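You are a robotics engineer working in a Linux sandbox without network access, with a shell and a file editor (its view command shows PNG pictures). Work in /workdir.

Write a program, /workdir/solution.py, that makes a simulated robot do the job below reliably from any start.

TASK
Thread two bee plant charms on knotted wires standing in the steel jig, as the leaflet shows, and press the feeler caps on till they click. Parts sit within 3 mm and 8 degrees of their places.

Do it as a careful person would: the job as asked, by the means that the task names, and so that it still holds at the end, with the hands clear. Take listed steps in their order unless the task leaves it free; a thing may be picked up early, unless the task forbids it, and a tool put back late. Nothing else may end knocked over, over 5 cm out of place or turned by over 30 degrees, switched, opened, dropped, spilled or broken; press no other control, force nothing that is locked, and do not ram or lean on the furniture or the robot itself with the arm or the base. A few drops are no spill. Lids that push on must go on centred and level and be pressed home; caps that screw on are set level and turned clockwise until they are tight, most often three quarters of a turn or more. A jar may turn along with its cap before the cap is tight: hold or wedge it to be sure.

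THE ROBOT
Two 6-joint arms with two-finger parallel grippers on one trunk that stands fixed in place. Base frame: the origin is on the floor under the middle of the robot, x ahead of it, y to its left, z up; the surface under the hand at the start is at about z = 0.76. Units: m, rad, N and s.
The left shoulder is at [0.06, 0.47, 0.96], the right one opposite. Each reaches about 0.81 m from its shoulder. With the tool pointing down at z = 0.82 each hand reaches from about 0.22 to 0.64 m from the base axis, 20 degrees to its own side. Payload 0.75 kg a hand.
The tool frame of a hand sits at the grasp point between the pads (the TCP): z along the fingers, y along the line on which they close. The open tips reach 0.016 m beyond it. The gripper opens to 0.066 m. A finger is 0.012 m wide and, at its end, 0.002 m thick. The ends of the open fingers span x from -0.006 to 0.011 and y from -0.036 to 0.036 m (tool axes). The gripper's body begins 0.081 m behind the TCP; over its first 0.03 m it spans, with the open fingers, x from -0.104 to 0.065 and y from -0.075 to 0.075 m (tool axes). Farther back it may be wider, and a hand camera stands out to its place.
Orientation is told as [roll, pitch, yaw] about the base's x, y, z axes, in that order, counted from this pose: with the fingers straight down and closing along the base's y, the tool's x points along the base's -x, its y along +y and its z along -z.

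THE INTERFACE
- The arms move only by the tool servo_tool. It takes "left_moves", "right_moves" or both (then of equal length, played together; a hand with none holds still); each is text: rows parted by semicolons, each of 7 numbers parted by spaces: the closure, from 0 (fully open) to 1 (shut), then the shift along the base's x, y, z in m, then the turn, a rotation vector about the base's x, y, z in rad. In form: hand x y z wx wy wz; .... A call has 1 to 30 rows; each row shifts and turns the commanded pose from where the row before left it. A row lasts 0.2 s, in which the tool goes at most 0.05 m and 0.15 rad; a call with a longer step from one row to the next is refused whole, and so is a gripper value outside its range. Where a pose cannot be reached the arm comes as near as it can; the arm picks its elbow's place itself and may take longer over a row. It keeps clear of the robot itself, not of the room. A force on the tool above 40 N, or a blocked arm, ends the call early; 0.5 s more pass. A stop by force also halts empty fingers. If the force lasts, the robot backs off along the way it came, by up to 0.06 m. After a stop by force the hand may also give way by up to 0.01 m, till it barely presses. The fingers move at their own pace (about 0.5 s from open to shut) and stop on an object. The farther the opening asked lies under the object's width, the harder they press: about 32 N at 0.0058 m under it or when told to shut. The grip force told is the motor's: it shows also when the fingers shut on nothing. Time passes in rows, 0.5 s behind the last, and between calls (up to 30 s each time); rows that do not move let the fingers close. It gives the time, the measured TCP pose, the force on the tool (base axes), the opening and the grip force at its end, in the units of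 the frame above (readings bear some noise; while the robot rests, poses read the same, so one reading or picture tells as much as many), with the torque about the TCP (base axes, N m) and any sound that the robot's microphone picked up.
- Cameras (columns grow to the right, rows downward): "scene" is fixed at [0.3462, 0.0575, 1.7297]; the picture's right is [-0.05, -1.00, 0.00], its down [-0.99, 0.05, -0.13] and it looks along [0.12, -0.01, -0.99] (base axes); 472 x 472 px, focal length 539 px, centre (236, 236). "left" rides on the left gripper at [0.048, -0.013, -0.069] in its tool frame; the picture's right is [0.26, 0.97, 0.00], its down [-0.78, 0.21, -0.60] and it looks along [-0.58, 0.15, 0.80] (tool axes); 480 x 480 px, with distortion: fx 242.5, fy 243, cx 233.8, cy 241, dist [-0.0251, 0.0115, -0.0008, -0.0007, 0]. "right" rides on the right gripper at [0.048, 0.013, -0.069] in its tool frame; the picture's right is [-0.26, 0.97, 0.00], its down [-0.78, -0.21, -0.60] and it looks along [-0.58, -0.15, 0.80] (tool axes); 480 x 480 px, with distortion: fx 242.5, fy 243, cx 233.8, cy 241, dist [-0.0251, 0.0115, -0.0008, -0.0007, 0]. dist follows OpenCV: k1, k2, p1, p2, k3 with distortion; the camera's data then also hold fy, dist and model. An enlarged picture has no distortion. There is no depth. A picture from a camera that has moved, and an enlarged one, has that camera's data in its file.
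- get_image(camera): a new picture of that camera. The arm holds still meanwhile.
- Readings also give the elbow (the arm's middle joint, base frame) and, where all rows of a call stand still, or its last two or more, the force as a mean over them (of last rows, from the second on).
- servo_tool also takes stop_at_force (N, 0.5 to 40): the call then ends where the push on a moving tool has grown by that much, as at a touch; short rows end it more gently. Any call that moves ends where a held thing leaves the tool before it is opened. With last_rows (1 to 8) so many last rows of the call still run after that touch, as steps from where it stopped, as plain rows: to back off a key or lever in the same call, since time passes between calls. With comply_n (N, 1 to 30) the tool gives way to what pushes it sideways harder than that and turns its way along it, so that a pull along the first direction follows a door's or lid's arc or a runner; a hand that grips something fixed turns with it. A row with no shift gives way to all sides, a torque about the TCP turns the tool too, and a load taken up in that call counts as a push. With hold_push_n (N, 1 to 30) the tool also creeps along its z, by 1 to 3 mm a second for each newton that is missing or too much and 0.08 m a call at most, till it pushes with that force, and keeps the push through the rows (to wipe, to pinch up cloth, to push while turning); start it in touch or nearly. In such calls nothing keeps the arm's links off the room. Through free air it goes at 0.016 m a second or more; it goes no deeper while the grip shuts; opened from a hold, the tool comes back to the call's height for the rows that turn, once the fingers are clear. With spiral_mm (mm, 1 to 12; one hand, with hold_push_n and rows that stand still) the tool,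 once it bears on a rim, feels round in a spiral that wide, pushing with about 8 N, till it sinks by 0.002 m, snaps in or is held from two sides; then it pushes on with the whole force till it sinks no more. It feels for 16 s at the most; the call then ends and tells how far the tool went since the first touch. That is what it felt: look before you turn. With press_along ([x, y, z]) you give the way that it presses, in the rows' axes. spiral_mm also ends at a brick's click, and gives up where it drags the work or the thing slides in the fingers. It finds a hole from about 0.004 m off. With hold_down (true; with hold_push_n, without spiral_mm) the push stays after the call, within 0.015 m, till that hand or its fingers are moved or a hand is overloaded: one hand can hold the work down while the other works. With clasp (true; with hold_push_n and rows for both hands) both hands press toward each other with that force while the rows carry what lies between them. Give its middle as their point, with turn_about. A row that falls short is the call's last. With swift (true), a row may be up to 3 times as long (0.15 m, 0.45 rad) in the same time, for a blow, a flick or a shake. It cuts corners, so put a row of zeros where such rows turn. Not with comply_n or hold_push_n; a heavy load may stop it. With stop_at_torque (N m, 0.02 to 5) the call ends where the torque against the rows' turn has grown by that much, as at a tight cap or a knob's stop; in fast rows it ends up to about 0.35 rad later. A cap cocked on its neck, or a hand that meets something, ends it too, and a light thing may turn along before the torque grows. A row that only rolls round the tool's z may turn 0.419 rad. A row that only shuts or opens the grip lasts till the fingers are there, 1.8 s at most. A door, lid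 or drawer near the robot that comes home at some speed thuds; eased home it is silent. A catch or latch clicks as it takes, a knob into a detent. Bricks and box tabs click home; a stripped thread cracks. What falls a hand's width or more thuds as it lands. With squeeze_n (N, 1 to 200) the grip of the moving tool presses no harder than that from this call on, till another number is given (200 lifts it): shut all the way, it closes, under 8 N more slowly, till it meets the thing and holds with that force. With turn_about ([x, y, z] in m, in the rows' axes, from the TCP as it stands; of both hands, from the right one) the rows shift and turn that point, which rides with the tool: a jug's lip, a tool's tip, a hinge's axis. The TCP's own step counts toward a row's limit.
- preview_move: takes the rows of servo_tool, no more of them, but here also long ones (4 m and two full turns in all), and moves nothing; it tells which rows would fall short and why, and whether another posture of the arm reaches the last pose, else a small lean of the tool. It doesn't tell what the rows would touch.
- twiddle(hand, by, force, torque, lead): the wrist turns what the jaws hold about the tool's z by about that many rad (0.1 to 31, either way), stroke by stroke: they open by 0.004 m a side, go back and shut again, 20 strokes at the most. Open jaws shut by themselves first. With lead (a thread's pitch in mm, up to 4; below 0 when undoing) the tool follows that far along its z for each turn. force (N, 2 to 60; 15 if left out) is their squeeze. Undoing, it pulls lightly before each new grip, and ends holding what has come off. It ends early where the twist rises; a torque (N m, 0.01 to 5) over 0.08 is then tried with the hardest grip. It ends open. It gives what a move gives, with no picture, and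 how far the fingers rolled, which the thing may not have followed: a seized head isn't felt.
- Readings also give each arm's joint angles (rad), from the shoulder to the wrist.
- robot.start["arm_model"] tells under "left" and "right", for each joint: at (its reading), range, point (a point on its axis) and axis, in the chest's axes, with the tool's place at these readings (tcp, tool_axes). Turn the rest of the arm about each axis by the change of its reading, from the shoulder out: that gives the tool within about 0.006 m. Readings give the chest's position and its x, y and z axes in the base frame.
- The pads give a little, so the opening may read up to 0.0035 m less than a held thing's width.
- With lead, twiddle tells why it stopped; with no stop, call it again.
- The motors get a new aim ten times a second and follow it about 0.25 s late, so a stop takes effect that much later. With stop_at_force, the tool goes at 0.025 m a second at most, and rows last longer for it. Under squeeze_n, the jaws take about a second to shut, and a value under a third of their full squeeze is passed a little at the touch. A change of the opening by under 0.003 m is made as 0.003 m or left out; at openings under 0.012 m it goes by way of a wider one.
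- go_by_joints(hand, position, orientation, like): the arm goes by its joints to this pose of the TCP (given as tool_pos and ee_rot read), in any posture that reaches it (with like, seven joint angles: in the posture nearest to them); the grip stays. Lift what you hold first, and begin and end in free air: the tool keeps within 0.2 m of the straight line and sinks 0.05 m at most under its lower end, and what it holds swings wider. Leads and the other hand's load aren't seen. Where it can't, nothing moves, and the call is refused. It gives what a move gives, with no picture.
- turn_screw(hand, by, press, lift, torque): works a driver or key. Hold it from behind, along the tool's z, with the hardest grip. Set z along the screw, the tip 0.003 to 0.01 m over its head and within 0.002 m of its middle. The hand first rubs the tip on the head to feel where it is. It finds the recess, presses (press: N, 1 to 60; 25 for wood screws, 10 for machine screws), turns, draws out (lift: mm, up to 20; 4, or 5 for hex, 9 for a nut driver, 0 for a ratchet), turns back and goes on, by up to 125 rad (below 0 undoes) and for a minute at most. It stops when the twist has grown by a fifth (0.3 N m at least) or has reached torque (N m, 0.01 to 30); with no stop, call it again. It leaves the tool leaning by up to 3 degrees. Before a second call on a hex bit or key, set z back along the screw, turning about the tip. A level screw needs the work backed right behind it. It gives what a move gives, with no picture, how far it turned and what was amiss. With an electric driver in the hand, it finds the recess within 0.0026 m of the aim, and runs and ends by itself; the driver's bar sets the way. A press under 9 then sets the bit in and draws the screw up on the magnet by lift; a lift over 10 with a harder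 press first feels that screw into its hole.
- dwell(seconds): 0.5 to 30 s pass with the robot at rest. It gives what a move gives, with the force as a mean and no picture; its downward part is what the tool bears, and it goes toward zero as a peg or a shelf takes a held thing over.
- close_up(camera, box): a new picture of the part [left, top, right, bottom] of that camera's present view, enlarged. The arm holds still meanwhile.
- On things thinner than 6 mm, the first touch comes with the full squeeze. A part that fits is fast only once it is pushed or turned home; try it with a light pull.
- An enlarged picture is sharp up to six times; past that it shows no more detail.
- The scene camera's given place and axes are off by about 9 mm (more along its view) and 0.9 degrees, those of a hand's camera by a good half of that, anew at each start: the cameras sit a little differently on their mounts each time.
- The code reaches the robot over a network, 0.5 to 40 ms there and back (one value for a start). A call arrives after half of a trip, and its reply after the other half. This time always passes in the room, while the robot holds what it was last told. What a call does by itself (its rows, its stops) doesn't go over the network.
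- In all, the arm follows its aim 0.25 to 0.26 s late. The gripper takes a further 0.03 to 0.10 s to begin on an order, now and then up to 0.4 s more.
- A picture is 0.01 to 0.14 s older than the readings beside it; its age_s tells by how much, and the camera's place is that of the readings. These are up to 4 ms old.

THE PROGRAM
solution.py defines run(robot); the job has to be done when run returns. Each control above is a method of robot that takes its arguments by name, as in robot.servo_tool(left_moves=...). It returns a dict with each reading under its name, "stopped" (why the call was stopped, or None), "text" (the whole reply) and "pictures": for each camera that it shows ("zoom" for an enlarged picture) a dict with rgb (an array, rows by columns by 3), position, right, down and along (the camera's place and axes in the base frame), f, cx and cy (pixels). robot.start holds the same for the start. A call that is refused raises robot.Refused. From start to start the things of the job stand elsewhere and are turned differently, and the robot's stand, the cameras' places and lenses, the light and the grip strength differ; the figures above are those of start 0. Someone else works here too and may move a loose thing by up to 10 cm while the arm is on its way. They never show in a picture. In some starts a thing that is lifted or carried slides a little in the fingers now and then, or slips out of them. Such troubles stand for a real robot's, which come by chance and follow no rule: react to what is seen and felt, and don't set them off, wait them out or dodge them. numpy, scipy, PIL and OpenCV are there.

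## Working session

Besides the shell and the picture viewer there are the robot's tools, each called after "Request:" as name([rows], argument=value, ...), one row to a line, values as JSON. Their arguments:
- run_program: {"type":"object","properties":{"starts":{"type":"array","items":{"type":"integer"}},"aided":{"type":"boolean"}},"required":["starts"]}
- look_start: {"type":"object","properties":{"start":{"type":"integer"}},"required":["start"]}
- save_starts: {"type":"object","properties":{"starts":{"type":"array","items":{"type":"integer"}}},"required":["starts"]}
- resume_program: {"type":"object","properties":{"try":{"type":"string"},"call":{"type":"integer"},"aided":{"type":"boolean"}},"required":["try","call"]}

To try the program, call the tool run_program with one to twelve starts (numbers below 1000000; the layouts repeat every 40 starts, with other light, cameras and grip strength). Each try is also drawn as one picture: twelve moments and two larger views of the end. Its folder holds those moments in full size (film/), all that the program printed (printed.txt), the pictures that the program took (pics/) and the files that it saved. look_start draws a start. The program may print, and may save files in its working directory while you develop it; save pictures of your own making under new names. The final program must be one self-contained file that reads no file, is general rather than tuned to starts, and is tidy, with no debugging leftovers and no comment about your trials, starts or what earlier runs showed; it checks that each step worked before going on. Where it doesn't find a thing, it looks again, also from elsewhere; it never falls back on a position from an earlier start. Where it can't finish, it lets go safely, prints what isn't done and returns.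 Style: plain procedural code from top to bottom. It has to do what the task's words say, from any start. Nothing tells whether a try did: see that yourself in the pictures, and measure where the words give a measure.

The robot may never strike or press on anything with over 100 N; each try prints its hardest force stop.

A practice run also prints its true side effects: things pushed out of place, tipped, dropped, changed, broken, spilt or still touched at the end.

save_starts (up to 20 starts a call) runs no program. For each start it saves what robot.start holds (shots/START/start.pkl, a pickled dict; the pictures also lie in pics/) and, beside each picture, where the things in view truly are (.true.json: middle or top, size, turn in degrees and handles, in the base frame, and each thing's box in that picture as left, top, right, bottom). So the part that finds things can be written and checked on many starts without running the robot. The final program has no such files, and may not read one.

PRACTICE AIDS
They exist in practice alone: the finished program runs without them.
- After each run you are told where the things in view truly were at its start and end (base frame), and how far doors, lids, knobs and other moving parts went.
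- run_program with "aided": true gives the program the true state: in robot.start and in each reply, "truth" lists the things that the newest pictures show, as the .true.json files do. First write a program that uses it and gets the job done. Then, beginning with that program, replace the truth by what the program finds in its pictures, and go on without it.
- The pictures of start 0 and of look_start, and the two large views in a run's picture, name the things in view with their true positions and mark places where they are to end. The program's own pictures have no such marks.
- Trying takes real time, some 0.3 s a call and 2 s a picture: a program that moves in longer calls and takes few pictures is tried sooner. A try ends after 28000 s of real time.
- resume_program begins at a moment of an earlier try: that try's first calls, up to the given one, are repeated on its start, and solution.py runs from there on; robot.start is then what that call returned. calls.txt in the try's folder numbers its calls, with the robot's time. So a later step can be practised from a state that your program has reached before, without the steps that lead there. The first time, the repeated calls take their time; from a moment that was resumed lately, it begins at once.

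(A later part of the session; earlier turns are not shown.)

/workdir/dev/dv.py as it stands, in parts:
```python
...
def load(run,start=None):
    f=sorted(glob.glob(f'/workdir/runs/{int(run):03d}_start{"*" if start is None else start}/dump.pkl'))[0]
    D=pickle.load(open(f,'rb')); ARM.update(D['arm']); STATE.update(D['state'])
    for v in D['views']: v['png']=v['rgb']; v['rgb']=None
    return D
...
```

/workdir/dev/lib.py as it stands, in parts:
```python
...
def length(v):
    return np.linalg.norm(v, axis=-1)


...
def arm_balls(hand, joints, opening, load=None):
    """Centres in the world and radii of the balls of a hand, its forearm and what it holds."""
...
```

Request:
run_program(starts=[1,2,5,6,9,10,11,12,14,15,18,19], aided=true)

```text
start 1: the program ran to its end; ended at 393 s after 140 calls; force stops 0; side effects: none; picture: runs/025_start1/film.png
truly, at the start (base frame, m): knotted twin wire middle [0.548, 0.046, 0.832], turned -90.0 degrees; tail bead middle [0.445, 0.055, 0.78], turned -90.0 degrees; striped body bead middle [0.355, 0.088, 0.771], turned 71.0 degrees; collar bead middle [0.445, 0.105, 0.779], turned -90.0 degrees; eyelet with wings middle [0.4, 0.162, 0.769], turned 57.0 degrees; eyed head bead middle [0.351, -0.035, 0.766], turned 99.0 degrees; knotted twin wire middle [0.548, -0.146, 0.832], turned -90.0 degrees; tail bead middle [0.445, -0.155, 0.78], turned -90.0 degrees; striped body bead middle [0.516, 0.171, 0.771], turned 59.0 degrees; collar bead middle [0.445, -0.205, 0.779], turned -90.0 degrees; eyelet with wings middle [0.379, -0.152, 0.769], turned -9.0 degrees; eyed head bead middle [0.475, 0.118, 0.776], turned 64.0 degrees; feeler cap middle [0.394, -0.084, 0.764], turned -19.0 degrees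; feeler cap middle [0.588, 0.085, 0.766], turned -169.0 degrees; threading jig middle [0.505, -0.05, 0.784], turned -90.0 degrees; pin board middle [0.495, -0.05, 0.777], turned -90.0 degrees
truly, at the end (base frame, m): knotted twin wire middle [0.548, 0.046, 0.832], turned -90.0 degrees; tail bead middle [0.445, 0.055, 0.78], turned -90.0 degrees; striped body bead middle [0.355, 0.088, 0.771], turned 71.0 degrees; collar bead middle [0.445, 0.105, 0.779], turned -90.0 degrees; eyelet with wings middle [0.4, 0.162, 0.769], turned 57.0 degrees; eyed head bead middle [0.351, -0.035, 0.766], turned 99.0 degrees; knotted twin wire middle [0.548, -0.146, 0.832], turned -90.0 degrees; tail bead middle [0.445, -0.155, 0.78], turned -90.0 degrees; striped body bead middle [0.465, 0.204, 0.767], turned 69.0 degrees; collar bead middle [0.445, -0.205, 0.779], turned -90.0 degrees; eyelet with wings middle [0.379, -0.152, 0.769], turned -9.0 degrees; eyed head bead middle [0.475, 0.118, 0.776], turned 64.0 degrees; feeler cap middle [0.394, -0.084, 0.764], turned -19.0 degrees; feeler cap middle [0.588, 0.085, 0.766], turned -169.0 degrees; vise jaw middle [0.329, 0.47, 0.824], slid to 0.01 (shut 0.0, open 0.03); vise crank middle [0.278, 0.47, 0.792], turned to 900.0 degrees (shut 0.0, open 2690.0)
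truly, parts that move: vise jaw slides from 0 (shut) to 30 (open) mm: 10 at the start, 10 to 10 on the way, 10 at the end; vise crank turns from 0 (shut) to 2690 (open) degrees: 900 at the start, 900 to 900 on the way, 900 at the end; tool drawer slides from 0 (shut) to 320 (open) mm: 0 at the start, 0 to 0 on the way, 0 at the end

start 2: the program ran to its end; ended at 258 s after 92 calls; force stops 0; side effects: none; picture: runs/025_start2/film.png
truly, at the start (base frame, m): knotted twin wire middle [0.548, 0.046, 0.832], turned -90.0 degrees; tail bead middle [0.445, 0.055, 0.78], turned -90.0 degrees; striped body bead middle [0.589, -0.18, 0.771], turned 64.0 degrees; collar bead middle [0.445, 0.105, 0.779], turned -90.0 degrees; eyelet with wings middle [0.363, -0.071, 0.769], turned 65.0 degrees; eyed head bead middle [0.35, -0.021, 0.766], turned 126.0 degrees; knotted twin wire middle [0.548, -0.146, 0.832], turned -90.0 degrees; tail bead middle [0.445, -0.155, 0.78], turned -90.0 degrees; striped body bead middle [0.385, 0.134, 0.771], turned 68.0 degrees; collar bead middle [0.445, -0.205, 0.779], turned -90.0 degrees; eyelet with wings middle [0.398, -0.064, 0.764], turned -100.0 degrees; eyed head bead middle [0.392, 0.026, 0.766], turned 145.0 degrees; feeler cap middle [0.378, -0.169, 0.764], turned -67.0 degrees; feeler cap middle [0.372, 0.075, 0.764], turned 50.0 degrees; threading jig middle [0.505, -0.05, 0.784], turned -90.0 degrees; pin board middle [0.495, -0.05, 0.777], turned -90.0 degrees
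truly, at the end (base frame, m): knotted twin wire middle [0.548, 0.046, 0.832], turned -90.0 degrees; tail bead middle [0.445, 0.055, 0.78], turned -90.0 degrees; collar bead middle [0.445, 0.105, 0.779], turned -90.0 degrees; eyelet with wings middle [0.375, -0.077, 0.764], turned 65.0 degrees; eyed head bead middle [0.35, -0.021, 0.766], turned 126.0 degrees; knotted twin wire middle [0.548, -0.146, 0.832], turned -90.0 degrees; tail bead middle [0.445, -0.155, 0.78], turned -90.0 degrees; striped body bead middle [0.385, 0.134, 0.771], turned 68.0 degrees; collar bead middle [0.445, -0.205, 0.779], turned -90.0 degrees; eyelet with wings middle [0.398, -0.064, 0.764], turned -100.0 degrees; eyed head bead middle [0.392, 0.026, 0.766], turned 145.0 degrees; feeler cap middle [0.378, -0.169, 0.764], turned -67.0 degrees; feeler cap middle [0.372, 0.075, 0.764], turned 50.0 degrees; wire bending jig middle [0.53, 0.49, 0.794], turned -80.0 degrees; pair of wings middle [0.636, 0.224, 0.765], turned -87.0 degrees; wing dish middle [0.655, 0.225, 0.771], turned -90.0 degrees
truly, parts that move: vise jaw slides from 0 (shut) to 30 (open) mm: 10 at the start, 10 to 10 on the way, 10 at the end; vise crank turns from 0 (shut) to 2690 (open) degrees: 900 at the start, 900 to 900 on the way, 900 at the end; pliers handle turns from 0 (shut) to 34 (open) degrees: 0 at the start, 0 to 0 on the way, 0 at the end

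start 5: the program ran to its end; ended at 291 s after 100 calls; force stops 0; side effects: none; picture: runs/025_start5/film.png
truly, at the start (base frame, m): knotted twin wire middle [0.548, 0.046, 0.832], turned -90.0 degrees; tail bead middle [0.445, 0.055, 0.78], turned -90.0 degrees; striped body bead middle [0.475, -0.173, 0.781], turned -168.0 degrees; collar bead middle [0.445, 0.105, 0.779], turned -90.0 degrees; eyelet with wings middle [0.563, -0.022, 0.779], turned -70.0 degrees; eyed head bead middle [0.403, 0.186, 0.766], turned 58.0 degrees; knotted twin wire middle [0.548, -0.146, 0.832], turned -90.0 degrees; tail bead middle [0.445, -0.155, 0.78], turned -90.0 degrees; striped body bead middle [0.571, 0.074, 0.781], turned 80.0 degrees; collar bead middle [0.445, -0.205, 0.779], turned -90.0 degrees; eyelet with wings middle [0.439, -0.266, 0.769], turned -171.0 degrees; eyed head bead middle [0.521, -0.214, 0.776], turned 139.0 degrees; feeler cap middle [0.526, 0.162, 0.764], turned -134.0 degrees; feeler cap middle [0.346, -0.025, 0.764], turned -171.0 degrees; threading jig middle [0.505, -0.05, 0.784], turned -90.0 degrees; pin board middle [0.495, -0.05, 0.777], turned -90.0 degrees
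truly, at the end (base frame, m): knotted twin wire middle [0.548, 0.046, 0.832], turned -90.0 degrees; tail bead middle [0.445, 0.055, 0.78], turned -90.0 degrees; striped body bead middle [0.475, -0.173, 0.781], turned -168.0 degrees; collar bead middle [0.445, 0.105, 0.779], turned -90.0 degrees; eyelet with wings middle [0.563, -0.022, 0.779], turned -70.0 degrees; eyed head bead middle [0.403, 0.186, 0.766], turned 58.0 degrees; knotted twin wire middle [0.548, -0.146, 0.832], turned -90.0 degrees; tail bead middle [0.445, -0.155, 0.78], turned -90.0 degrees; striped body bead middle [0.571, 0.074, 0.781], turned 80.0 degrees; collar bead middle [0.445, -0.205, 0.779], turned -90.0 degrees; eyelet with wings middle [0.439, -0.266, 0.769], turned -171.0 degrees; eyed head bead middle [0.521, -0.214, 0.776], turned 139.0 degrees; feeler cap middle [0.526, 0.162, 0.764], turned -134.0 degrees; feeler cap middle [0.346, -0.025, 0.764], turned -171.0 degrees; vise jaw middle [0.329, 0.47, 0.824], slid to 0.01 (shut 0.0, open 0.03); vise crank middle [0.278, 0.47, 0.792], turned to 900.0 degrees (shut 0.0, open 2690.0)
truly, parts that move: vise jaw slides from 0 (shut) to 30 (open) mm: 10 at the start, 10 to 10 on the way, 10 at the end; vise crank turns from 0 (shut) to 2690 (open) degrees: 900 at the start, 900 to 900 on the way, 900 at the end; tool drawer slides from 0 (shut) to 320 (open) mm: 0 at the start, 0 to 0 on the way, 0 at the end

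start 6: the program ran to its end; ended at 585 s after 205 calls; force stops 0; side effects: none; picture: runs/025_start6/film.png
truly, at the start (base frame, m): knotted twin wire middle [0.548, 0.046, 0.832], turned -90.0 degrees; tail bead middle [0.445, 0.055, 0.78], turned -90.0 degrees; striped body bead middle [0.384, -0.235, 0.771], turned 18.0 degrees; collar bead middle [0.445, 0.105, 0.779], turned -90.0 degrees; eyelet with wings middle [0.591, 0.084, 0.764], turned -87.0 degrees; eyed head bead middle [0.44, -0.098, 0.776], turned 66.0 degrees; knotted twin wire middle [0.548, -0.146, 0.832], turned -90.0 degrees; tail bead middle [0.445, -0.155, 0.78], turned -90.0 degrees; striped body bead middle [0.411, -0.188, 0.78], turned 70.0 degrees; collar bead middle [0.445, -0.205, 0.779], turned -90.0 degrees; eyelet with wings middle [0.4, -0.025, 0.765], turned -76.0 degrees; eyed head bead middle [0.364, -0.053, 0.766], turned 142.0 degrees; feeler cap middle [0.569, 0.185, 0.764], turned 144.0 degrees; feeler cap middle [0.571, -0.098, 0.774], turned -142.0 degrees; threading jig middle [0.505, -0.05, 0.784], turned -90.0 degrees; pin board middle [0.495, -0.05, 0.777], turned -90.0 degrees
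truly, at the end (base frame, m): tail bead middle [0.445, 0.055, 0.78], turned -90.0 degrees; striped body bead middle [0.384, -0.235, 0.771], turned 18.0 degrees; collar bead middle [0.445, 0.105, 0.779], turned -90.0 degrees; eyelet with wings middle [0.591, 0.084, 0.764], turned -87.0 degrees; eyed head bead middle [0.44, -0.098, 0.776], turned 66.0 degrees; knotted twin wire middle [0.548, -0.146, 0.832], turned -90.0 degrees; tail bead middle [0.445, -0.155, 0.78], turned -90.0 degrees; striped body bead middle [0.395, -0.19, 0.767], turned 96.0 degrees; collar bead middle [0.445, -0.205, 0.779], turned -90.0 degrees; eyelet with wings middle [0.4, -0.025, 0.765], turned -76.0 degrees; eyed head bead middle [0.369, -0.125, 0.766], turned 145.0 degrees; feeler cap middle [0.569, 0.185, 0.764], turned 144.0 degrees; feeler cap middle [0.571, -0.098, 0.774], turned -142.0 degrees; vise jaw middle [0.329, 0.47, 0.824], slid to 0.01 (shut 0.0, open 0.03); vise crank middle [0.278, 0.47, 0.792], turned to 900.0 degrees (shut 0.0, open 2690.0); pair of wings middle [0.636, 0.224, 0.765], turned -87.0 degrees
truly, parts that move: vise jaw slides from 0 (shut) to 30 (open) mm: 10 at the start, 10 to 10 on the way, 10 at the end; vise crank turns from 0 (shut) to 2690 (open) degrees: 900 at the start, 900 to 900 on the way, 900 at the end

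start 9: the program ran to its end; ended at 341 s after 123 calls; force stops 0; side effects: none; picture: runs/025_start9/film.png
truly, at the start (base frame, m): knotted twin wire middle [0.548, 0.146, 0.832], turned -90.0 degrees; tail bead middle [0.445, 0.155, 0.78], turned -90.0 degrees; striped body bead middle [0.356, 0.057, 0.771], turned 178.0 degrees; collar bead middle [0.445, 0.205, 0.779], turned -90.0 degrees; eyelet with wings middle [0.495, 0.242, 0.774], turned -98.0 degrees; eyed head bead middle [0.563, 0.036, 0.776], turned 29.0 degrees; knotted twin wire middle [0.548, -0.046, 0.832], turned -90.0 degrees; tail bead middle [0.445, -0.055, 0.78], turned -90.0 degrees; striped body bead middle [0.564, -0.162, 0.771], turned 100.0 degrees; collar bead middle [0.445, -0.105, 0.779], turned -90.0 degrees; eyelet with wings middle [0.561, 0.219, 0.774], turned -40.0 degrees; eyed head bead middle [0.462, -0.196, 0.766], turned -151.0 degrees; feeler cap middle [0.365, -0.076, 0.764], turned -59.0 degrees; feeler cap middle [0.59, -0.104, 0.767], turned -5.0 degrees; threading jig middle [0.505, 0.05, 0.784], turned -90.0 degrees; pin board middle [0.495, 0.05, 0.777], turned -90.0 degrees
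truly, at the end (base frame, m): knotted twin wire middle [0.548, 0.146, 0.832], turned -90.0 degrees; tail bead middle [0.445, 0.155, 0.78], turned -90.0 degrees; striped body bead middle [0.356, 0.057, 0.771], turned 178.0 degrees; collar bead middle [0.445, 0.205, 0.779], turned -90.0 degrees; eyelet with wings middle [0.495, 0.242, 0.774], turned -98.0 degrees; eyed head bead middle [0.563, 0.036, 0.776], turned 29.0 degrees; knotted twin wire middle [0.548, -0.046, 0.832], turned -90.0 degrees; tail bead middle [0.445, -0.055, 0.78], turned -90.0 degrees; striped body bead middle [0.542, -0.243, 0.767], turned 140.0 degrees; collar bead middle [0.445, -0.105, 0.779], turned -90.0 degrees; eyelet with wings middle [0.561, 0.219, 0.774], turned -40.0 degrees; eyed head bead middle [0.462, -0.196, 0.766], turned -151.0 degrees; feeler cap middle [0.365, -0.076, 0.764], turned -59.0 degrees; feeler cap middle [0.59, -0.104, 0.767], turned -5.0 degrees; pair of wings middle [0.636, 0.324, 0.765], turned -87.0 degrees; wing dish middle [0.655, 0.325, 0.771], turned -90.0 degrees
truly, parts that move: vise jaw slides from 0 (shut) to 30 (open) mm: 10 at the start, 10 to 10 on the way, 10 at the end; pliers handle turns from 0 (shut) to 34 (open) degrees: 0 at the start, 0 to 0 on the way, 0 at the end; tool drawer slides from 0 (shut) to 320 (open) mm: 0 at the start, 0 to 0 on the way, 0 at the end; pliers handle turns from 0 (shut) to 23 (open) degrees: 22.6 at the start, 22.6 to 22.6 on the way, 22.6 at the end

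start 10: the program ran to its end; ended at 303 s after 105 calls; force stops 0; side effects: none; picture: runs/025_start10/film.png
truly, at the start (base frame, m): knotted twin wire middle [0.548, 0.046, 0.832], turned -90.0 degrees; tail bead middle [0.445, 0.055, 0.78], turned -90.0 degrees; striped body bead middle [0.563, 0.01, 0.781], turned 119.0 degrees; collar bead middle [0.445, 0.105, 0.779], turned -90.0 degrees; eyelet with wings middle [0.386, 0.104, 0.764], turned -33.0 degrees; eyed head bead middle [0.53, 0.193, 0.766], turned 40.0 degrees; knotted twin wire middle [0.548, -0.146, 0.832], turned -90.0 degrees; tail bead middle [0.445, -0.155, 0.78], turned -90.0 degrees; striped body bead middle [0.57, -0.068, 0.781], turned -11.0 degrees; collar bead middle [0.445, -0.205, 0.779], turned -90.0 degrees; eyelet with wings middle [0.38, -0.04, 0.764], turned -38.0 degrees; eyed head bead middle [0.526, -0.207, 0.776], turned 50.0 degrees; feeler cap middle [0.399, 0.023, 0.766], turned 98.0 degrees; feeler cap middle [0.362, -0.23, 0.764], turned 168.0 degrees; threading jig middle [0.505, -0.05, 0.784], turned -90.0 degrees; pin board middle [0.495, -0.05, 0.777], turned -90.0 degrees
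truly, at the end (base frame, m): knotted twin wire middle [0.548, 0.046, 0.832], turned -90.0 degrees; tail bead middle [0.445, 0.055, 0.78], turned -90.0 degrees; striped body bead middle [0.563, 0.01, 0.781], turned 119.0 degrees; collar bead middle [0.445, 0.105, 0.779], turned -90.0 degrees; eyelet with wings middle [0.386, 0.104, 0.764], turned -33.0 degrees; eyed head bead middle [0.53, 0.193, 0.766], turned 40.0 degrees; knotted twin wire middle [0.548, -0.146, 0.832], turned -90.0 degrees; tail bead middle [0.445, -0.155, 0.78], turned -90.0 degrees; striped body bead middle [0.57, -0.068, 0.781], turned -11.0 degrees; collar bead middle [0.445, -0.205, 0.779], turned -90.0 degrees; eyelet with wings middle [0.38, -0.04, 0.764], turned -38.0 degrees; eyed head bead middle [0.526, -0.207, 0.776], turned 50.0 degrees; feeler cap middle [0.399, 0.023, 0.766], turned 98.0 degrees; feeler cap middle [0.362, -0.23, 0.764], turned 168.0 degrees; vise jaw middle [0.329, 0.47, 0.824], slid to 0.01 (shut 0.0, open 0.03); vise crank middle [0.278, 0.47, 0.792], turned to 900.0 degrees (shut 0.0, open 2690.0)
truly, parts that move: vise jaw slides from 0 (shut) to 30 (open) mm: 10 at the start, 10 to 10 on the way, 10 at the end; vise crank turns from 0 (shut) to 2690 (open) degrees: 900 at the start, 900 to 900 on the way, 900 at the end

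start 11: the program ran to its end; ended at 257 s after 92 calls; force stops 0; side effects: none; picture: runs/025_start11/film.png
truly, at the start (base frame, m): knotted twin wire middle [0.548, 0.146, 0.832], turned -90.0 degrees; tail bead middle [0.445, 0.155, 0.78], turned -90.0 degrees; striped body bead middle [0.534, 0.24, 0.781], turned 106.0 degrees; collar bead middle [0.445, 0.205, 0.779], turned -90.0 degrees; eyelet with wings middle [0.419, 0.141, 0.779], turned -95.0 degrees; eyed head bead middle [0.62, -0.159, 0.766], turned -131.0 degrees; knotted twin wire middle [0.548, -0.046, 0.832], turned -90.0 degrees; tail bead middle [0.445, -0.055, 0.78], turned -90.0 degrees; striped body bead middle [0.591, 0.186, 0.767], turned -97.0 degrees; collar bead middle [0.445, -0.105, 0.779], turned -90.0 degrees; eyelet with wings middle [0.571, 0.027, 0.778], turned -109.0 degrees; eyed head bead middle [0.52, -0.178, 0.766], turned -84.0 degrees; feeler cap middle [0.405, -0.015, 0.767], turned 47.0 degrees; feeler cap middle [0.418, -0.188, 0.764], turned -108.0 degrees; threading jig middle [0.505, 0.05, 0.784], turned -90.0 degrees; pin board middle [0.495, 0.05, 0.777], turned -90.0 degrees
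truly, at the end (base frame, m): knotted twin wire middle [0.548, 0.146, 0.832], turned -90.0 degrees; tail bead middle [0.445, 0.155, 0.78], turned -90.0 degrees; striped body bead middle [0.534, 0.24, 0.781], turned 106.0 degrees; collar bead middle [0.445, 0.205, 0.779], turned -90.0 degrees; eyelet with wings middle [0.419, 0.141, 0.779], turned -95.0 degrees; eyed head bead middle [0.62, -0.159, 0.766], turned -131.0 degrees; knotted twin wire middle [0.548, -0.046, 0.832], turned -90.0 degrees; tail bead middle [0.445, -0.055, 0.78], turned -90.0 degrees; striped body bead middle [0.591, 0.186, 0.767], turned -97.0 degrees; eyelet with wings middle [0.571, 0.027, 0.778], turned -109.0 degrees; eyed head bead middle [0.52, -0.178, 0.766], turned -84.0 degrees; feeler cap middle [0.405, -0.015, 0.767], turned 47.0 degrees; feeler cap middle [0.418, -0.188, 0.764], turned -108.0 degrees; vise jaw middle [0.329, 0.57, 0.824], slid to 0.01 (shut 0.0, open 0.03); vise crank middle [0.278, 0.57, 0.792], turned to 900.0 degrees (shut 0.0, open 2690.0); wire bending jig middle [0.53, 0.59, 0.794], turned -80.0 degrees
truly, parts that move: vise jaw slides from 0 (shut) to 30 (open) mm: 10 at the start, 10 to 10 on the way, 10 at the end; vise crank turns from 0 (shut) to 2690 (open) degrees: 900 at the start, 900 to 900 on the way, 900 at the end; pliers handle turns from 0 (shut) to 34 (open) degrees: 0 at the start, 0 to 0 on the way, 0 at the end; pliers handle turns from 0 (shut) to 23 (open) degrees: 22.6 at the start, 22.6 to 22.6 on the way, 22.6 at the end

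start 12: the program ran to its end; ended at 268 s after 96 calls; force stops 0; side effects: none; picture: runs/025_start12/film.png
truly, at the start (base frame, m): knotted twin wire middle [0.548, 0.046, 0.832], turned -90.0 degrees; tail bead middle [0.445, 0.055, 0.78], turned -90.0 degrees; striped body bead middle [0.561, 0.094, 0.781], turned 120.0 degrees; collar bead middle [0.445, 0.105, 0.779], turned -90.0 degrees; eyelet with wings middle [0.572, -0.024, 0.778], turned 143.0 degrees; eyed head bead middle [0.421, -0.039, 0.776], turned 9.0 degrees; knotted twin wire middle [0.548, -0.146, 0.832], turned -90.0 degrees; tail bead middle [0.445, -0.155, 0.78], turned -90.0 degrees; striped body bead middle [0.515, 0.121, 0.781], turned 36.0 degrees; collar bead middle [0.445, -0.205, 0.779], turned -90.0 degrees; eyelet with wings middle [0.486, -0.28, 0.764], turned -130.0 degrees; eyed head bead middle [0.375, -0.108, 0.766], turned -145.0 degrees; feeler cap middle [0.401, 0.157, 0.764], turned -168.0 degrees; feeler cap middle [0.425, -0.288, 0.764], turned 70.0 degrees; threading jig middle [0.505, -0.05, 0.784], turned -90.0 degrees; pin board middle [0.495, -0.05, 0.777], turned -90.0 degrees
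truly, at the end (base frame, m): knotted twin wire middle [0.548, 0.046, 0.832], turned -90.0 degrees; tail bead middle [0.445, 0.055, 0.78], turned -90.0 degrees; striped body bead middle [0.561, 0.094, 0.781], turned 120.0 degrees; collar bead middle [0.445, 0.105, 0.779], turned -90.0 degrees; eyelet with wings middle [0.572, -0.024, 0.778], turned 143.0 degrees; eyed head bead middle [0.421, -0.039, 0.776], turned 9.0 degrees; knotted twin wire middle [0.548, -0.146, 0.832], turned -90.0 degrees; tail bead middle [0.445, -0.155, 0.78], turned -90.0 degrees; striped body bead middle [0.526, 0.115, 0.777], turned 58.0 degrees; collar bead middle [0.445, -0.205, 0.779], turned -90.0 degrees; eyelet with wings middle [0.486, -0.28, 0.764], turned -130.0 degrees; eyed head bead middle [0.375, -0.108, 0.766], turned -145.0 degrees; feeler cap middle [0.401, 0.157, 0.764], turned -168.0 degrees; feeler cap middle [0.425, -0.288, 0.764], turned 70.0 degrees; vise jaw middle [0.329, 0.47, 0.824], slid to 0.01 (shut 0.0, open 0.03); vise crank middle [0.278, 0.47, 0.792], turned to 900.0 degrees (shut 0.0, open 2690.0)
truly, parts that move: vise jaw slides from 0 (shut) to 30 (open) mm: 10 at the start, 10 to 10 on the way, 10 at the end; vise crank turns from 0 (shut) to 2690 (open) degrees: 900 at the start, 900 to 900 on the way, 900 at the end; tool drawer slides from 0 (shut) to 320 (open) mm: 0 at the start, 0 to 0 on the way, 0 at the end

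start 14: the program ran to its end; ended at 346 s after 116 calls; force stops 0; side effects: none; picture: runs/025_start14/film.png
truly, at the start (base frame, m): knotted twin wire middle [0.548, 0.046, 0.832], turned -90.0 degrees; tail bead middle [0.445, 0.055, 0.78], turned -90.0 degrees; striped body bead middle [0.566, 0.018, 0.781], turned 60.0 degrees; collar bead middle [0.445, 0.105, 0.779], turned -90.0 degrees; eyelet with wings middle [0.398, 0.176, 0.769], turned 135.0 degrees; eyed head bead middle [0.432, 0.134, 0.776], turned 6.0 degrees; knotted twin wire middle [0.548, -0.146, 0.832], turned -90.0 degrees; tail bead middle [0.445, -0.155, 0.78], turned -90.0 degrees; striped body bead middle [0.386, -0.143, 0.771], turned 110.0 degrees; collar bead middle [0.445, -0.205, 0.779], turned -90.0 degrees; eyelet with wings middle [0.382, -0.103, 0.769], turned -162.0 degrees; eyed head bead middle [0.452, -0.278, 0.766], turned -179.0 degrees; feeler cap middle [0.589, -0.191, 0.766], turned -50.0 degrees; feeler cap middle [0.528, -0.278, 0.764], turned 150.0 degrees; threading jig middle [0.505, -0.05, 0.784], turned -90.0 degrees; pin board middle [0.495, -0.05, 0.777], turned -90.0 degrees
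truly, at the end (base frame, m): knotted twin wire middle [0.548, 0.046, 0.832], turned -90.0 degrees; tail bead middle [0.445, 0.055, 0.78], turned -90.0 degrees; striped body bead middle [0.566, 0.018, 0.781], turned 60.0 degrees; collar bead middle [0.445, 0.105, 0.779], turned -90.0 degrees; eyelet with wings middle [0.398, 0.176, 0.769], turned 135.0 degrees; eyed head bead middle [0.432, 0.134, 0.776], turned 6.0 degrees; tail bead middle [0.445, -0.155, 0.78], turned -90.0 degrees; striped body bead middle [0.386, -0.143, 0.771], turned 110.0 degrees; collar bead middle [0.445, -0.205, 0.779], turned -90.0 degrees; eyelet with wings middle [0.382, -0.103, 0.769], turned -162.0 degrees; eyed head bead middle [0.452, -0.278, 0.766], turned -179.0 degrees; feeler cap middle [0.589, -0.191, 0.766], turned -50.0 degrees; feeler cap middle [0.528, -0.278, 0.764], turned 150.0 degrees; vise crank middle [0.278, 0.47, 0.792], turned to 900.0 degrees (shut 0.0, open 2690.0); wire bending jig middle [0.53, 0.49, 0.794], turned -80.0 degrees; pair of wings middle [0.636, 0.224, 0.765], turned -87.0 degrees
truly, parts that move: vise jaw slides from 0 (shut) to 30 (open) mm: 10 at the start, 10 to 10 on the way, 10 at the end; vise crank turns from 0 (shut) to 2690 (open) degrees: 900 at the start, 900 to 900 on the way, 900 at the end; pliers handle turns from 0 (shut) to 23 (open) degrees: 22.6 at the start, 22.6 to 22.6 on the way, 22.6 at the end; tool drawer slides from 0 (shut) to 320 (open) mm: 0 at the start, 0 to 0 on the way, 0 at the end

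start 15: the program ran to its end; ended at 318 s after 113 calls; force stops 0; side effects: none; picture: runs/025_start15/film.png
truly, at the start (base frame, m): knotted twin wire middle [0.548, 0.046, 0.832], turned -90.0 degrees; tail bead middle [0.445, 0.055, 0.78], turned -90.0 degrees; striped body bead middle [0.351, -0.142, 0.771], turned 148.0 degrees; collar bead middle [0.445, 0.105, 0.779], turned -90.0 degrees; eyelet with wings middle [0.424, -0.05, 0.778], turned 14.0 degrees; eyed head bead middle [0.392, 0.02, 0.766], turned 95.0 degrees; knotted twin wire middle [0.548, -0.146, 0.832], turned -90.0 degrees; tail bead middle [0.445, -0.155, 0.78], turned -90.0 degrees; striped body bead middle [0.366, -0.068, 0.771], turned 30.0 degrees; collar bead middle [0.445, -0.205, 0.779], turned -90.0 degrees; eyelet with wings middle [0.362, -0.253, 0.769], turned 60.0 degrees; eyed head bead middle [0.395, -0.163, 0.766], turned 135.0 degrees; feeler cap middle [0.429, 0.156, 0.767], turned -39.0 degrees; feeler cap middle [0.574, -0.069, 0.774], turned 133.0 degrees; threading jig middle [0.505, -0.05, 0.784], turned -90.0 degrees; pin board middle [0.495, -0.05, 0.777], turned -90.0 degrees
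truly, at the end (base frame, m): knotted twin wire middle [0.548, 0.046, 0.832], turned -90.0 degrees; tail bead middle [0.445, 0.055, 0.78], turned -90.0 degrees; striped body bead middle [0.351, -0.142, 0.771], turned 148.0 degrees; collar bead middle [0.445, 0.105, 0.779], turned -90.0 degrees; eyelet with wings middle [0.42, -0.043, 0.774], turned 27.0 degrees; eyed head bead middle [0.392, 0.02, 0.766], turned 95.0 degrees; knotted twin wire middle [0.548, -0.146, 0.832], turned -90.0 degrees; tail bead middle [0.445, -0.155, 0.78], turned -90.0 degrees; striped body bead middle [0.366, -0.068, 0.771], turned 30.0 degrees; collar bead middle [0.445, -0.205, 0.779], turned -90.0 degrees; eyelet with wings middle [0.362, -0.253, 0.769], turned 60.0 degrees; eyed head bead middle [0.395, -0.163, 0.766], turned 135.0 degrees; feeler cap middle [0.429, 0.156, 0.767], turned -39.0 degrees; feeler cap middle [0.574, -0.069, 0.774], turned 133.0 degrees; vise jaw middle [0.329, 0.47, 0.824], slid to 0.01 (shut 0.0, open 0.03); vise crank middle [0.278, 0.47, 0.792], turned to 900.0 degrees (shut 0.0, open 2690.0)
truly, parts that move: vise jaw slides from 0 (shut) to 30 (open) mm: 10 at the start, 10 to 10 on the way, 10 at the end; vise crank turns from 0 (shut) to 2690 (open) degrees: 900 at the start, 900 to 900 on the way, 900 at the end; tool drawer slides from 0 (shut) to 320 (open) mm: 0 at the start, 0 to 0 on the way, 0 at the end

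start 18: the program ran to its end; ended at 289 s after 100 calls; force stops 0; side effects: none; picture: runs/025_start18/film.png
truly, at the start (base frame, m): knotted twin wire middle [0.548, 0.046, 0.832], turned -90.0 degrees; tail bead middle [0.445, 0.055, 0.78], turned -90.0 degrees; striped body bead middle [0.579, -0.178, 0.78], turned -162.0 degrees; collar bead middle [0.445, 0.105, 0.779], turned -90.0 degrees; eyelet with wings middle [0.354, -0.074, 0.769], turned -120.0 degrees; eyed head bead middle [0.433, -0.026, 0.776], turned 12.0 degrees; knotted twin wire middle [0.548, -0.146, 0.832], turned -90.0 degrees; tail bead middle [0.445, -0.155, 0.78], turned -90.0 degrees; striped body bead middle [0.603, -0.238, 0.767], turned 95.0 degrees; collar bead middle [0.445, -0.205, 0.779], turned -90.0 degrees; eyelet with wings middle [0.478, -0.286, 0.769], turned 158.0 degrees; eyed head bead middle [0.371, -0.248, 0.766], turned -62.0 degrees; feeler cap middle [0.481, 0.089, 0.774], turned -151.0 degrees; feeler cap middle [0.586, 0.075, 0.767], turned -52.0 degrees; threading jig middle [0.505, -0.05, 0.784], turned -90.0 degrees; pin board middle [0.495, -0.05, 0.777], turned -90.0 degrees
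truly, at the end (base frame, m): knotted twin wire middle [0.548, 0.046, 0.832], turned -90.0 degrees; tail bead middle [0.445, 0.055, 0.78], turned -90.0 degrees; striped body bead middle [0.579, -0.178, 0.78], turned -162.0 degrees; collar bead middle [0.445, 0.105, 0.779], turned -90.0 degrees; eyelet with wings middle [0.354, -0.074, 0.769], turned -120.0 degrees; eyed head bead middle [0.433, -0.026, 0.776], turned 12.0 degrees; knotted twin wire middle [0.548, -0.146, 0.832], turned -90.0 degrees; tail bead middle [0.445, -0.155, 0.78], turned -90.0 degrees; striped body bead middle [0.603, -0.238, 0.767], turned 95.0 degrees; eyelet with wings middle [0.478, -0.286, 0.769], turned 158.0 degrees; eyed head bead middle [0.371, -0.248, 0.766], turned -62.0 degrees; feeler cap middle [0.481, 0.089, 0.774], turned -151.0 degrees; feeler cap middle [0.586, 0.075, 0.767], turned -52.0 degrees; vise jaw middle [0.329, 0.47, 0.824], slid to 0.01 (shut 0.0, open 0.03); vise crank middle [0.278, 0.47, 0.792], turned to 900.0 degrees (shut 0.0, open 2690.0); wire bending jig middle [0.53, 0.49, 0.794], turned -80.0 degrees
truly, parts that move: vise jaw slides from 0 (shut) to 30 (open) mm: 10 at the start, 10 to 10 on the way, 10 at the end; vise crank turns from 0 (shut) to 2690 (open) degrees: 900 at the start, 900 to 900 on the way, 900 at the end; pliers handle turns from 0 (shut) to 34 (open) degrees: 0 at the start, 0 to 0 on the way, 0 at the end

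start 19: the program ran to its end; ended at 322 s after 112 calls; force stops 0; side effects: none; picture: runs/025_start19/film.png
truly, at the start (base frame, m): knotted twin wire middle [0.548, 0.146, 0.832], turned -90.0 degrees; tail bead middle [0.445, 0.155, 0.78], turned -90.0 degrees; striped body bead middle [0.591, 0.154, 0.767], turned 56.0 degrees; collar bead middle [0.445, 0.205, 0.779], turned -90.0 degrees; eyelet with wings middle [0.551, 0.246, 0.777], turned 92.0 degrees; eyed head bead middle [0.497, 0.263, 0.766], turned 33.0 degrees; knotted twin wire middle [0.548, -0.046, 0.832], turned -90.0 degrees; tail bead middle [0.445, -0.055, 0.78], turned -90.0 degrees; striped body bead middle [0.53, -0.18, 0.771], turned 127.0 degrees; collar bead middle [0.445, -0.105, 0.779], turned -90.0 degrees; eyelet with wings middle [0.401, 0.052, 0.766], turned 64.0 degrees; eyed head bead middle [0.445, 0.116, 0.776], turned 136.0 degrees; feeler cap middle [0.555, -0.082, 0.774], turned -113.0 degrees; feeler cap middle [0.417, -0.139, 0.774], turned 1.0 degrees; threading jig middle [0.505, 0.05, 0.784], turned -90.0 degrees; pin board middle [0.495, 0.05, 0.777], turned -90.0 degrees
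truly, at the end (base frame, m): knotted twin wire middle [0.548, 0.146, 0.832], turned -90.0 degrees; tail bead middle [0.445, 0.155, 0.78], turned -90.0 degrees; striped body bead middle [0.591, 0.154, 0.767], turned 55.0 degrees; collar bead middle [0.445, 0.205, 0.779], turned -90.0 degrees; eyelet with wings middle [0.551, 0.246, 0.777], turned 111.0 degrees; eyed head bead middle [0.497, 0.263, 0.766], turned 33.0 degrees; knotted twin wire middle [0.548, -0.046, 0.832], turned -90.0 degrees; tail bead middle [0.445, -0.055, 0.78], turned -90.0 degrees; striped body bead middle [0.53, -0.18, 0.771], turned 127.0 degrees; collar bead middle [0.445, -0.105, 0.779], turned -90.0 degrees; eyelet with wings middle [0.401, 0.052, 0.766], turned 64.0 degrees; eyed head bead middle [0.445, 0.116, 0.776], turned 136.0 degrees; feeler cap middle [0.555, -0.082, 0.774], turned -113.0 degrees; feeler cap middle [0.417, -0.139, 0.774], turned 1.0 degrees; pair of wings middle [0.636, 0.324, 0.765], turned -87.0 degrees; wing dish middle [0.655, 0.325, 0.771], turned -90.0 degrees
truly, parts that move: vise jaw slides from 0 (shut) to 30 (open) mm: 10 at the start, 10 to 10 on the way, 10 at the end; vise crank turns from 0 (shut) to 2690 (open) degrees: 900 at the start, 900 to 900 on the way, 900 at the end; pliers handle turns from 0 (shut) to 34 (open) degrees: 0 at the start, 0 to 0 on the way, 0 at the end
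```

```bash
cd /workdir; for s in 1 2 5 6 9 10 11 12 14 15 18 19; do echo "== $s"; grep -E "missing|STOPPED|fell short|TEXT|no way|blocked|left out" runs/025_start$s/log.txt | cut -c1-220; done; cat runs/025_start1/log.txt | cut -c1-200
```

```text
== 1
 299.1 v40 missing ['body'] 56.439184956
 383.6 v50 missing [] 64.917121463
== 2
 242.9 v35 missing [] 43.765209216
== 5
 275.8 v35 fell short right [0.77 0.88 0.9  0.04 0.99 1.45] [0.77 0.9  0.8  0.02 1.07 1.47] clock: 275.8
 280.9 v36 missing [] 46.452313357
== 6
 217.9 v31 fell short right [ 0.39 -0.3   2.04 -0.03  1.38  0.44] [ 0.37 -0.27  1.97  0.    1.43  0.39] clock: 217.9
 499.0 v62 missing ['body', 'head'] 77.78231677599999
 577.8 v74 missing [] 90.83533922199999
== 9
 265.2 v38 missing ['body'] 50.349450953
 327.6 v47 missing [] 59.020767238
== 10
   4.8 v0 calibration pose left out left -130 90 250
 101.0 v16 no way for left [ 7.44 11.39]
 292.5 v37 missing [] 48.595846544
== 11
 245.8 v34 missing [] 38.10248131
== 12
 256.4 v37 missing [] 47.863551856
== 14
 269.8 v37 no way for left [10.68 10.86]
 334.2 v44 missing [] 66.775863916
== 15
 308.8 v42 missing [] 61.346480399
== 18
 273.7 v37 missing [] 49.134650403
== 19
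 312.0 v40 missing [] 56.551923552000005
   4.2 v0 KEYS {"right joints allow a turn about the tool's z of": [2.618, -3.316]}
  43.6 v8 pad left [ 0.11 -0.68 -0.16] 0.63
  43.6 v8 calibrated left 8 [2.2 1.5 0.9 0.7 0.9 2.9 2.5 1.8] [-10.   6.  -3.  83.  19. -55.] [ 1.84  0.02  1.85  8.17 -0.36 -6.56]
  86.9 v16 pad right [ 0.97  0.57 -1.24] 0.61
  86.9 v16 calibrated right 8 [2.  2.1 1.1 1.7 1.  3.  2.2 1.4] [  2.  15.   4. -25.  29.   6.] [-6.01 -6.43 -1.26  5.89  2.83 -2.03]
  90.5 v16 candidate [ 22. 222.   6.] [0.89 0.65 0.  ]
 107.0 v18 inspect cap [ 22.74 216.48  10.8 ] yaw -25.6 tilt 22.7 0.23 [0.13 0.34] -17 [-17.   0.  -0.  -3.  -4.   1.   3.   4.]
 107.0 v18 candidate [-144.   16.    6.] [0.89 0.   0.64]
 141.0 v21 inspect head [-144.76   14.88    6.59] yaw -171.2 tilt 1.0 0.79 [0.79 0.77 0.78] 162 [74.  0. 30. 24. 34.]
 141.0 v21 candidate [-98. -28.   6.] [0.9  0.54 0.04]
 148.6 v23 inspect cap [-99.69 -29.45   6.39] yaw 71.4 tilt 104.9 0.8 [0.81 0.77] 136 [50. 14. 12. 12. 11.  4. 16. 18.]
 148.6 v23 candidate [-140.  138.    6.] [0.86 0.59 0.01]
 167.4 v25 inspect body [-139.71  137.73   11.69] yaw 0.6 tilt 0.6 0.74 [0.68 0.8 ] 143 [18.  6. 31. 27. 45.  0. 17.]
 167.4 v25 candidate [ 92. 130.   6.] [0.85 0.53 0.05]
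 183.2 v27 inspect cap [ 94.35 129.5    5.2 ] yaw 4.7 tilt 87.1 0.85 [0.83 0.86] 136 [48.  0.  4.  9. 14. 11. 28. 23.]
 183.2 v27 candidate [-22.  168.   16.1] [0.79 0.   0.16]
 192.9 v29 inspect wings [-18.97 168.57  19.8 ] yaw -70.1 tilt 169.4 0.38 [0.4  0.35] 26 [ 25.  19.   0.   8.   2.  -7.  -3. -10.  -7.]
 210.8 v32 inspect head [-20.23 168.27  17.07] yaw 154.6 tilt 0.6 0.77 [0.72 0.76 0.81] 149 [54.  0. 33. 36. 26.]
 210.8 v32 candidate [-128.  -94.    6.] [0.78 0.   0.01]
 232.4 v34 inspect wings [-117.2  -101.9     7.01] yaw 80.6 tilt 0.5 0.75 [0.7  0.79] 166 [20.  0. 21.  3. 13. 18. 29. 28. 33.]
 232.4 v34 candidate [168. 334.   6.] [0.44 0.   0.35]
 258.5 v36 inspect wings [152.55 314.86   6.27] yaw 109.5 tilt 154.9 0.26 [0.25 0.26] -9 [-2. -1.  0. -2.  0. -1. -2.  1. -2.]
 258.5 v36 candidate [42.  36.  16.1] [0.77 0.   0.  ]
 282.7 v38 inspect wings [34.69 33.73 23.23] yaw 0.2 tilt 2.1 0.35 [0.34 0.35] 11 [-4.  0. -1.  0. -2.  1.  6.  1. 10.]
 282.7 v38 candidate [-96. 202.   6.] [0.64 0.   0.1 ]
 299.1 v40 inspect wings [-94.81 212.61   6.75] yaw 147.1 tilt 0.0 0.67 [0.7  0.62] 131 [23.  0. 16.  1. 10. 24. 30. 12. 14.]
 299.1 v40 candidate [ 42.  -12.   16.1] [0.73 0.   0.  ]
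 299.1 v40 candidate [-48.  -96.   16.1] [0.41 0.   0.  ]
 299.1 v40 candidate [-44. 202.   6.] [0.36 0.   0.  ]
 299.1 v40 candidate [ 16.  -62.   16.1] [0.32 0.   0.  ]
 299.1 v40 candidate [-66. 202.   6.] [0.32 0.   0.  ]
 299.1 v40 missing ['body'] 56.439184956
 305.1 v40 KEYS {'left_mean force': [-0.69, 1.79, 1.29], 'right_mean force': [1.64, 0.74, -0.05]}
 360.1 v48 candidate [-28. 256.   6.] [0.86 0.54 0.  ]
 383.6 v50 inspect body [-29.98 254.38   7.54] yaw -152.5 tilt 96.3 0.81 [0.78 0.83] 154 [36. 20. 27. 22. 29. 10. 10.]
 383.6 v50 missing [] 64.917121463
```

```bash
cd /workdir/dev; export OMP_NUM_THREADS=1; cat > q1.py <<'E'
from dv import *
import sys
# least distance of the arms (along the recorded trace ends + interpolation) to given points
cases={1:[(21,221,15)],2:[(-132,-20,12)],6:[(-84,-138,24),(-131,-2,8)],9:[(69,-212,15)],12:[(20,170,25)],15:[(-71,0,22)],19:[(56,196,20)]}
for s,pts in cases.items():
    D=load(25,s); last={}
    rows=[]
    for hand,tw,aim,q,clock,stop,f,op,ff in D['trace']:
        if hand in last:
            path=np.linspace(last[hand],q,30); c,r=arm_balls(hand,path,op)
            rows.append((clock,hand,[round(float((length(c-np.array(p))-r).min()),0) for p in pts]))
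        last[hand]=q
    for k,p in enumerate(pts):
        print(s,p,[(r[0],r[1][0],r[2][k]) for r in rows if r[2][k]<30])
E
python q1.py; grep -h -E "inspect|candidate" ../runs/025_start6/log.txt | cut -c1-130 | head -50
```

```text
1 (21, 221, 15) [(100.3, 'l', 24.0), (106.1, 'l', 11.0), (107.0, 'l', 25.0), (115.5, 'l', 25.0), (381.9, 'l', 29.0), (383.6, 'l', 26.0), (392.0, 'l', 29.0)]
2 (-132, -20, 12) [(124.6, 'r', 6.0), (126.1, 'r', 21.0), (132.6, 'r', 21.0), (140.2, 'r', 22.0), (143.3, 'r', 14.0), (216.5, 'r', 25.0), (222.3, 'r', 12.0), (233.1, 'r', 22.0)]
6 (-84, -138, 24) [(131.7, 'r', 1.0), (135.0, 'r', 26.0), (140.5, 'r', 24.0), (193.3, 'r', 21.0), (199.8, 'r', -1.0), (569.3, 'r', 22.0), (573.1, 'r', 11.0), (577.8, 'r', 2.0)]
6 (-131, -2, 8) [(107.4, 'r', 28.0), (116.0, 'r', 25.0), (125.8, 'r', 11.0), (363.4, 'r', 13.0), (366.5, 'r', 14.0)]
9 (69, -212, 15) [(125.2, 'r', 15.0), (131.8, 'r', 2.0)]
12 (20, 170, 25) [(100.9, 'l', 3.0), (106.0, 'l', -0.0), (116.9, 'l', 7.0), (118.1, 'l', 27.0), (125.1, 'l', 27.0)]
15 (-71, 0, 22) [(115.7, 'l', 23.0), (122.8, 'l', 23.0), (150.2, 'r', 24.0), (157.0, 'r', 24.0), (277.3, 'r', 16.0), (278.8, 'r', 27.0), (285.9, 'r', 20.0)]
19 (56, 196, 20) [(106.7, 'l', 19.0), (156.7, 'l', 26.0), (162.6, 'l', 9.0), (164.5, 'l', 7.0), (171.9, 'l', 11.0), (257.4, 'l', 8.0), (311.1, 'l', 23.0)]
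  91.2 v16 candidate [-130.   -4.    6.] [0.87 0.   0.73]
 107.4 v18 inspect head [-121.94   -1.31    8.31] yaw -88.1 tilt 72.2 0.1 [0.11 0.08] -26 [-20.  -2.  -3.   0.   0.]
 118.3 v20 inspect wings [-108.52   16.17    8.5 ] yaw 128.3 tilt 35.7 0.23 [0.12 0.34] -28 [ -4.   0.   3.  -1.   2. -13.  -9.  -
 118.3 v20 candidate [ -80.  -140.    16.1] [0.81 0.61 0.  ]
 135.0 v22 inspect body [ -81.72 -139.46   16.45] yaw -4.7 tilt 2.2 0.4 [0.67 0.12] 31 [ 2. -1. 14.  6. 11.  0. -1.]
 135.0 v22 candidate [-54.  -48.   16.1] [0.9  0.   0.51]
 157.5 v25 inspect head [-54.11 -47.51  15.89] yaw 155.2 tilt 0.5 0.82 [0.85 0.75 0.8 ] 153 [70.  0. 35. 10. 38.]
 157.5 v25 candidate [ 70. 230.   6.] [0.81 0.56 0.03]
 176.0 v27 inspect cap [ 71.15 229.84   6.21] yaw 54.0 tilt 104.8 0.87 [0.86 0.87] 137 [47.  9.  9.  9. 10.  6. 22. 24.]
 176.0 v27 candidate [-110. -184.    6.] [0.8  0.58 0.  ]
 193.3 v29 inspect body [-110.94 -184.76   10.71] yaw 1.2 tilt 0.7 0.75 [0.68 0.82] 147 [14.  6. 31. 27. 47.  0. 22.]
 193.3 v29 candidate [ 82.  -54.   16.1] [0.71 0.47 0.02]
 209.3 v31 inspect cap [ 80.61 -52.07  16.37] yaw 127.8 tilt 105.2 0.84 [0.85 0.83] 142 [46. 12. 11. 15. 11.  5. 21. 21.]
 209.3 v31 candidate [ 90. 108.   6.] [0.68 0.   0.25]
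 236.1 v33 inspect wings [ 93.06 133.41   5.31] yaw -88.9 tilt 90.3 0.84 [0.89 0.78] 227 [38. 18.  0. 12.  6. 24. 47. 40. 42.]
 236.1 v33 candidate [172. 334.   6.] [0.47 0.   0.42]
 254.3 v35 inspect head [168.96 330.43   0.79] yaw -138.5 tilt 111.2 0.42 [0.26 0.57] 16 [ 4.  0. 11.  0.  0.]
 265.0 v37 inspect wings [155.47 313.65   5.94] yaw 96.5 tilt 156.7 0.26 [0.24 0.27] -15 [-6.  0.  0. -1. -1. -6. -2.  5. -3.]
 265.0 v37 candidate [44.  20.  16.1] [0.83 0.   0.01]
 287.3 v39 inspect wings [32.96 32.45 21.93] yaw 162.3 tilt 94.8 0.5 [0.56 0.47] 29 [ 9. 10.  0.  9.  0. -2. -0. -5.  8.]
 352.9 v45 inspect head [40.77 31.11  9.32] yaw -73.2 tilt 71.3 0.54 [0.39 0.2  0.74 0.   0.53 0.59] 37 [ 9.  0. 28.  0.  0.]
 352.9 v45 candidate [-88.  42.   6.] [0.51 0.01 0.28]
 363.4 v47 inspect head [-94.6   37.16   2.01] yaw 125.0 tilt 92.6 0.35 [0.3  0.38] 9 [-14.   4.   1.  16.   2.]
 375.0 v49 inspect wings [-91.79  25.83   6.95] yaw 177.9 tilt 109.8 0.79 [0.81 0.77] 190 [33. 17.  0. 12.  5. 19. 40. 25. 40.]
 375.0 v49 candidate [ 12.  -62.   16.1] [0.76 0.   0.  ]
 391.9 v51 inspect head [  4.64 -58.98  12.9 ] yaw -36.6 tilt 88.5 0.31 [0.41 0.22] 1 [-3.  4.  0.  0.  0.]
 391.9 v51 candidate [72.  86.  16.1] [0.74 0.   0.  ]
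 432.0 v55 inspect head [72.39 91.35  9.64] yaw 13.5 tilt 17.1 0.42 [0.27 0.54 0.51 0.3 ] 24 [ 8.  0.  6. -1. 12.]
 432.0 v55 candidate [  58.  -112.    16.1] [0.49 0.   0.  ]
 465.4 v58 inspect head [  49.14 -105.14   15.83] yaw -46.2 tilt 89.4 0.39 [0.29 0.74 0.23] 10 [-1.  0.  8.  4.  0.]
 465.4 v58 candidate [-42.  102.   16.1] [0.3  0.   0.03]
 488.4 v60 inspect head [-51.01 104.8   18.72] yaw 158.2 tilt 97.3 0.44 [0.57 0.28] 22 [0. 0. 9. 4. 9.]
 488.4 v60 candidate [ 62.  198.   16.1] [0.21 0.01 0.02]
 499.0 v62 inspect head [ 70.32 200.78  20.29] yaw 87.3 tilt 159.5 0.31 [0.46 0.21] 2 [-5.  3.  0.  2.  2.]
 548.6 v69 candidate [-126.  -76.    6.] [0.82 0.   0.66]
 569.3 v72 inspect head [-125.65  -75.26    5.61] yaw -124.6 tilt 0.8 0.81 [0.82 0.82 0.77] 148 [74.  0. 30. 16. 27.]
 569.3 v72 candidate [ -96. -140.    6.] [0.85 0.52 0.02]
 577.8 v74 inspect body [ -99.82 -139.69    6.8 ] yaw -44.9 tilt 96.0 0.77 [0.76 0.76] 150 [28. 19. 25. 23. 34. 10. 11.]
```

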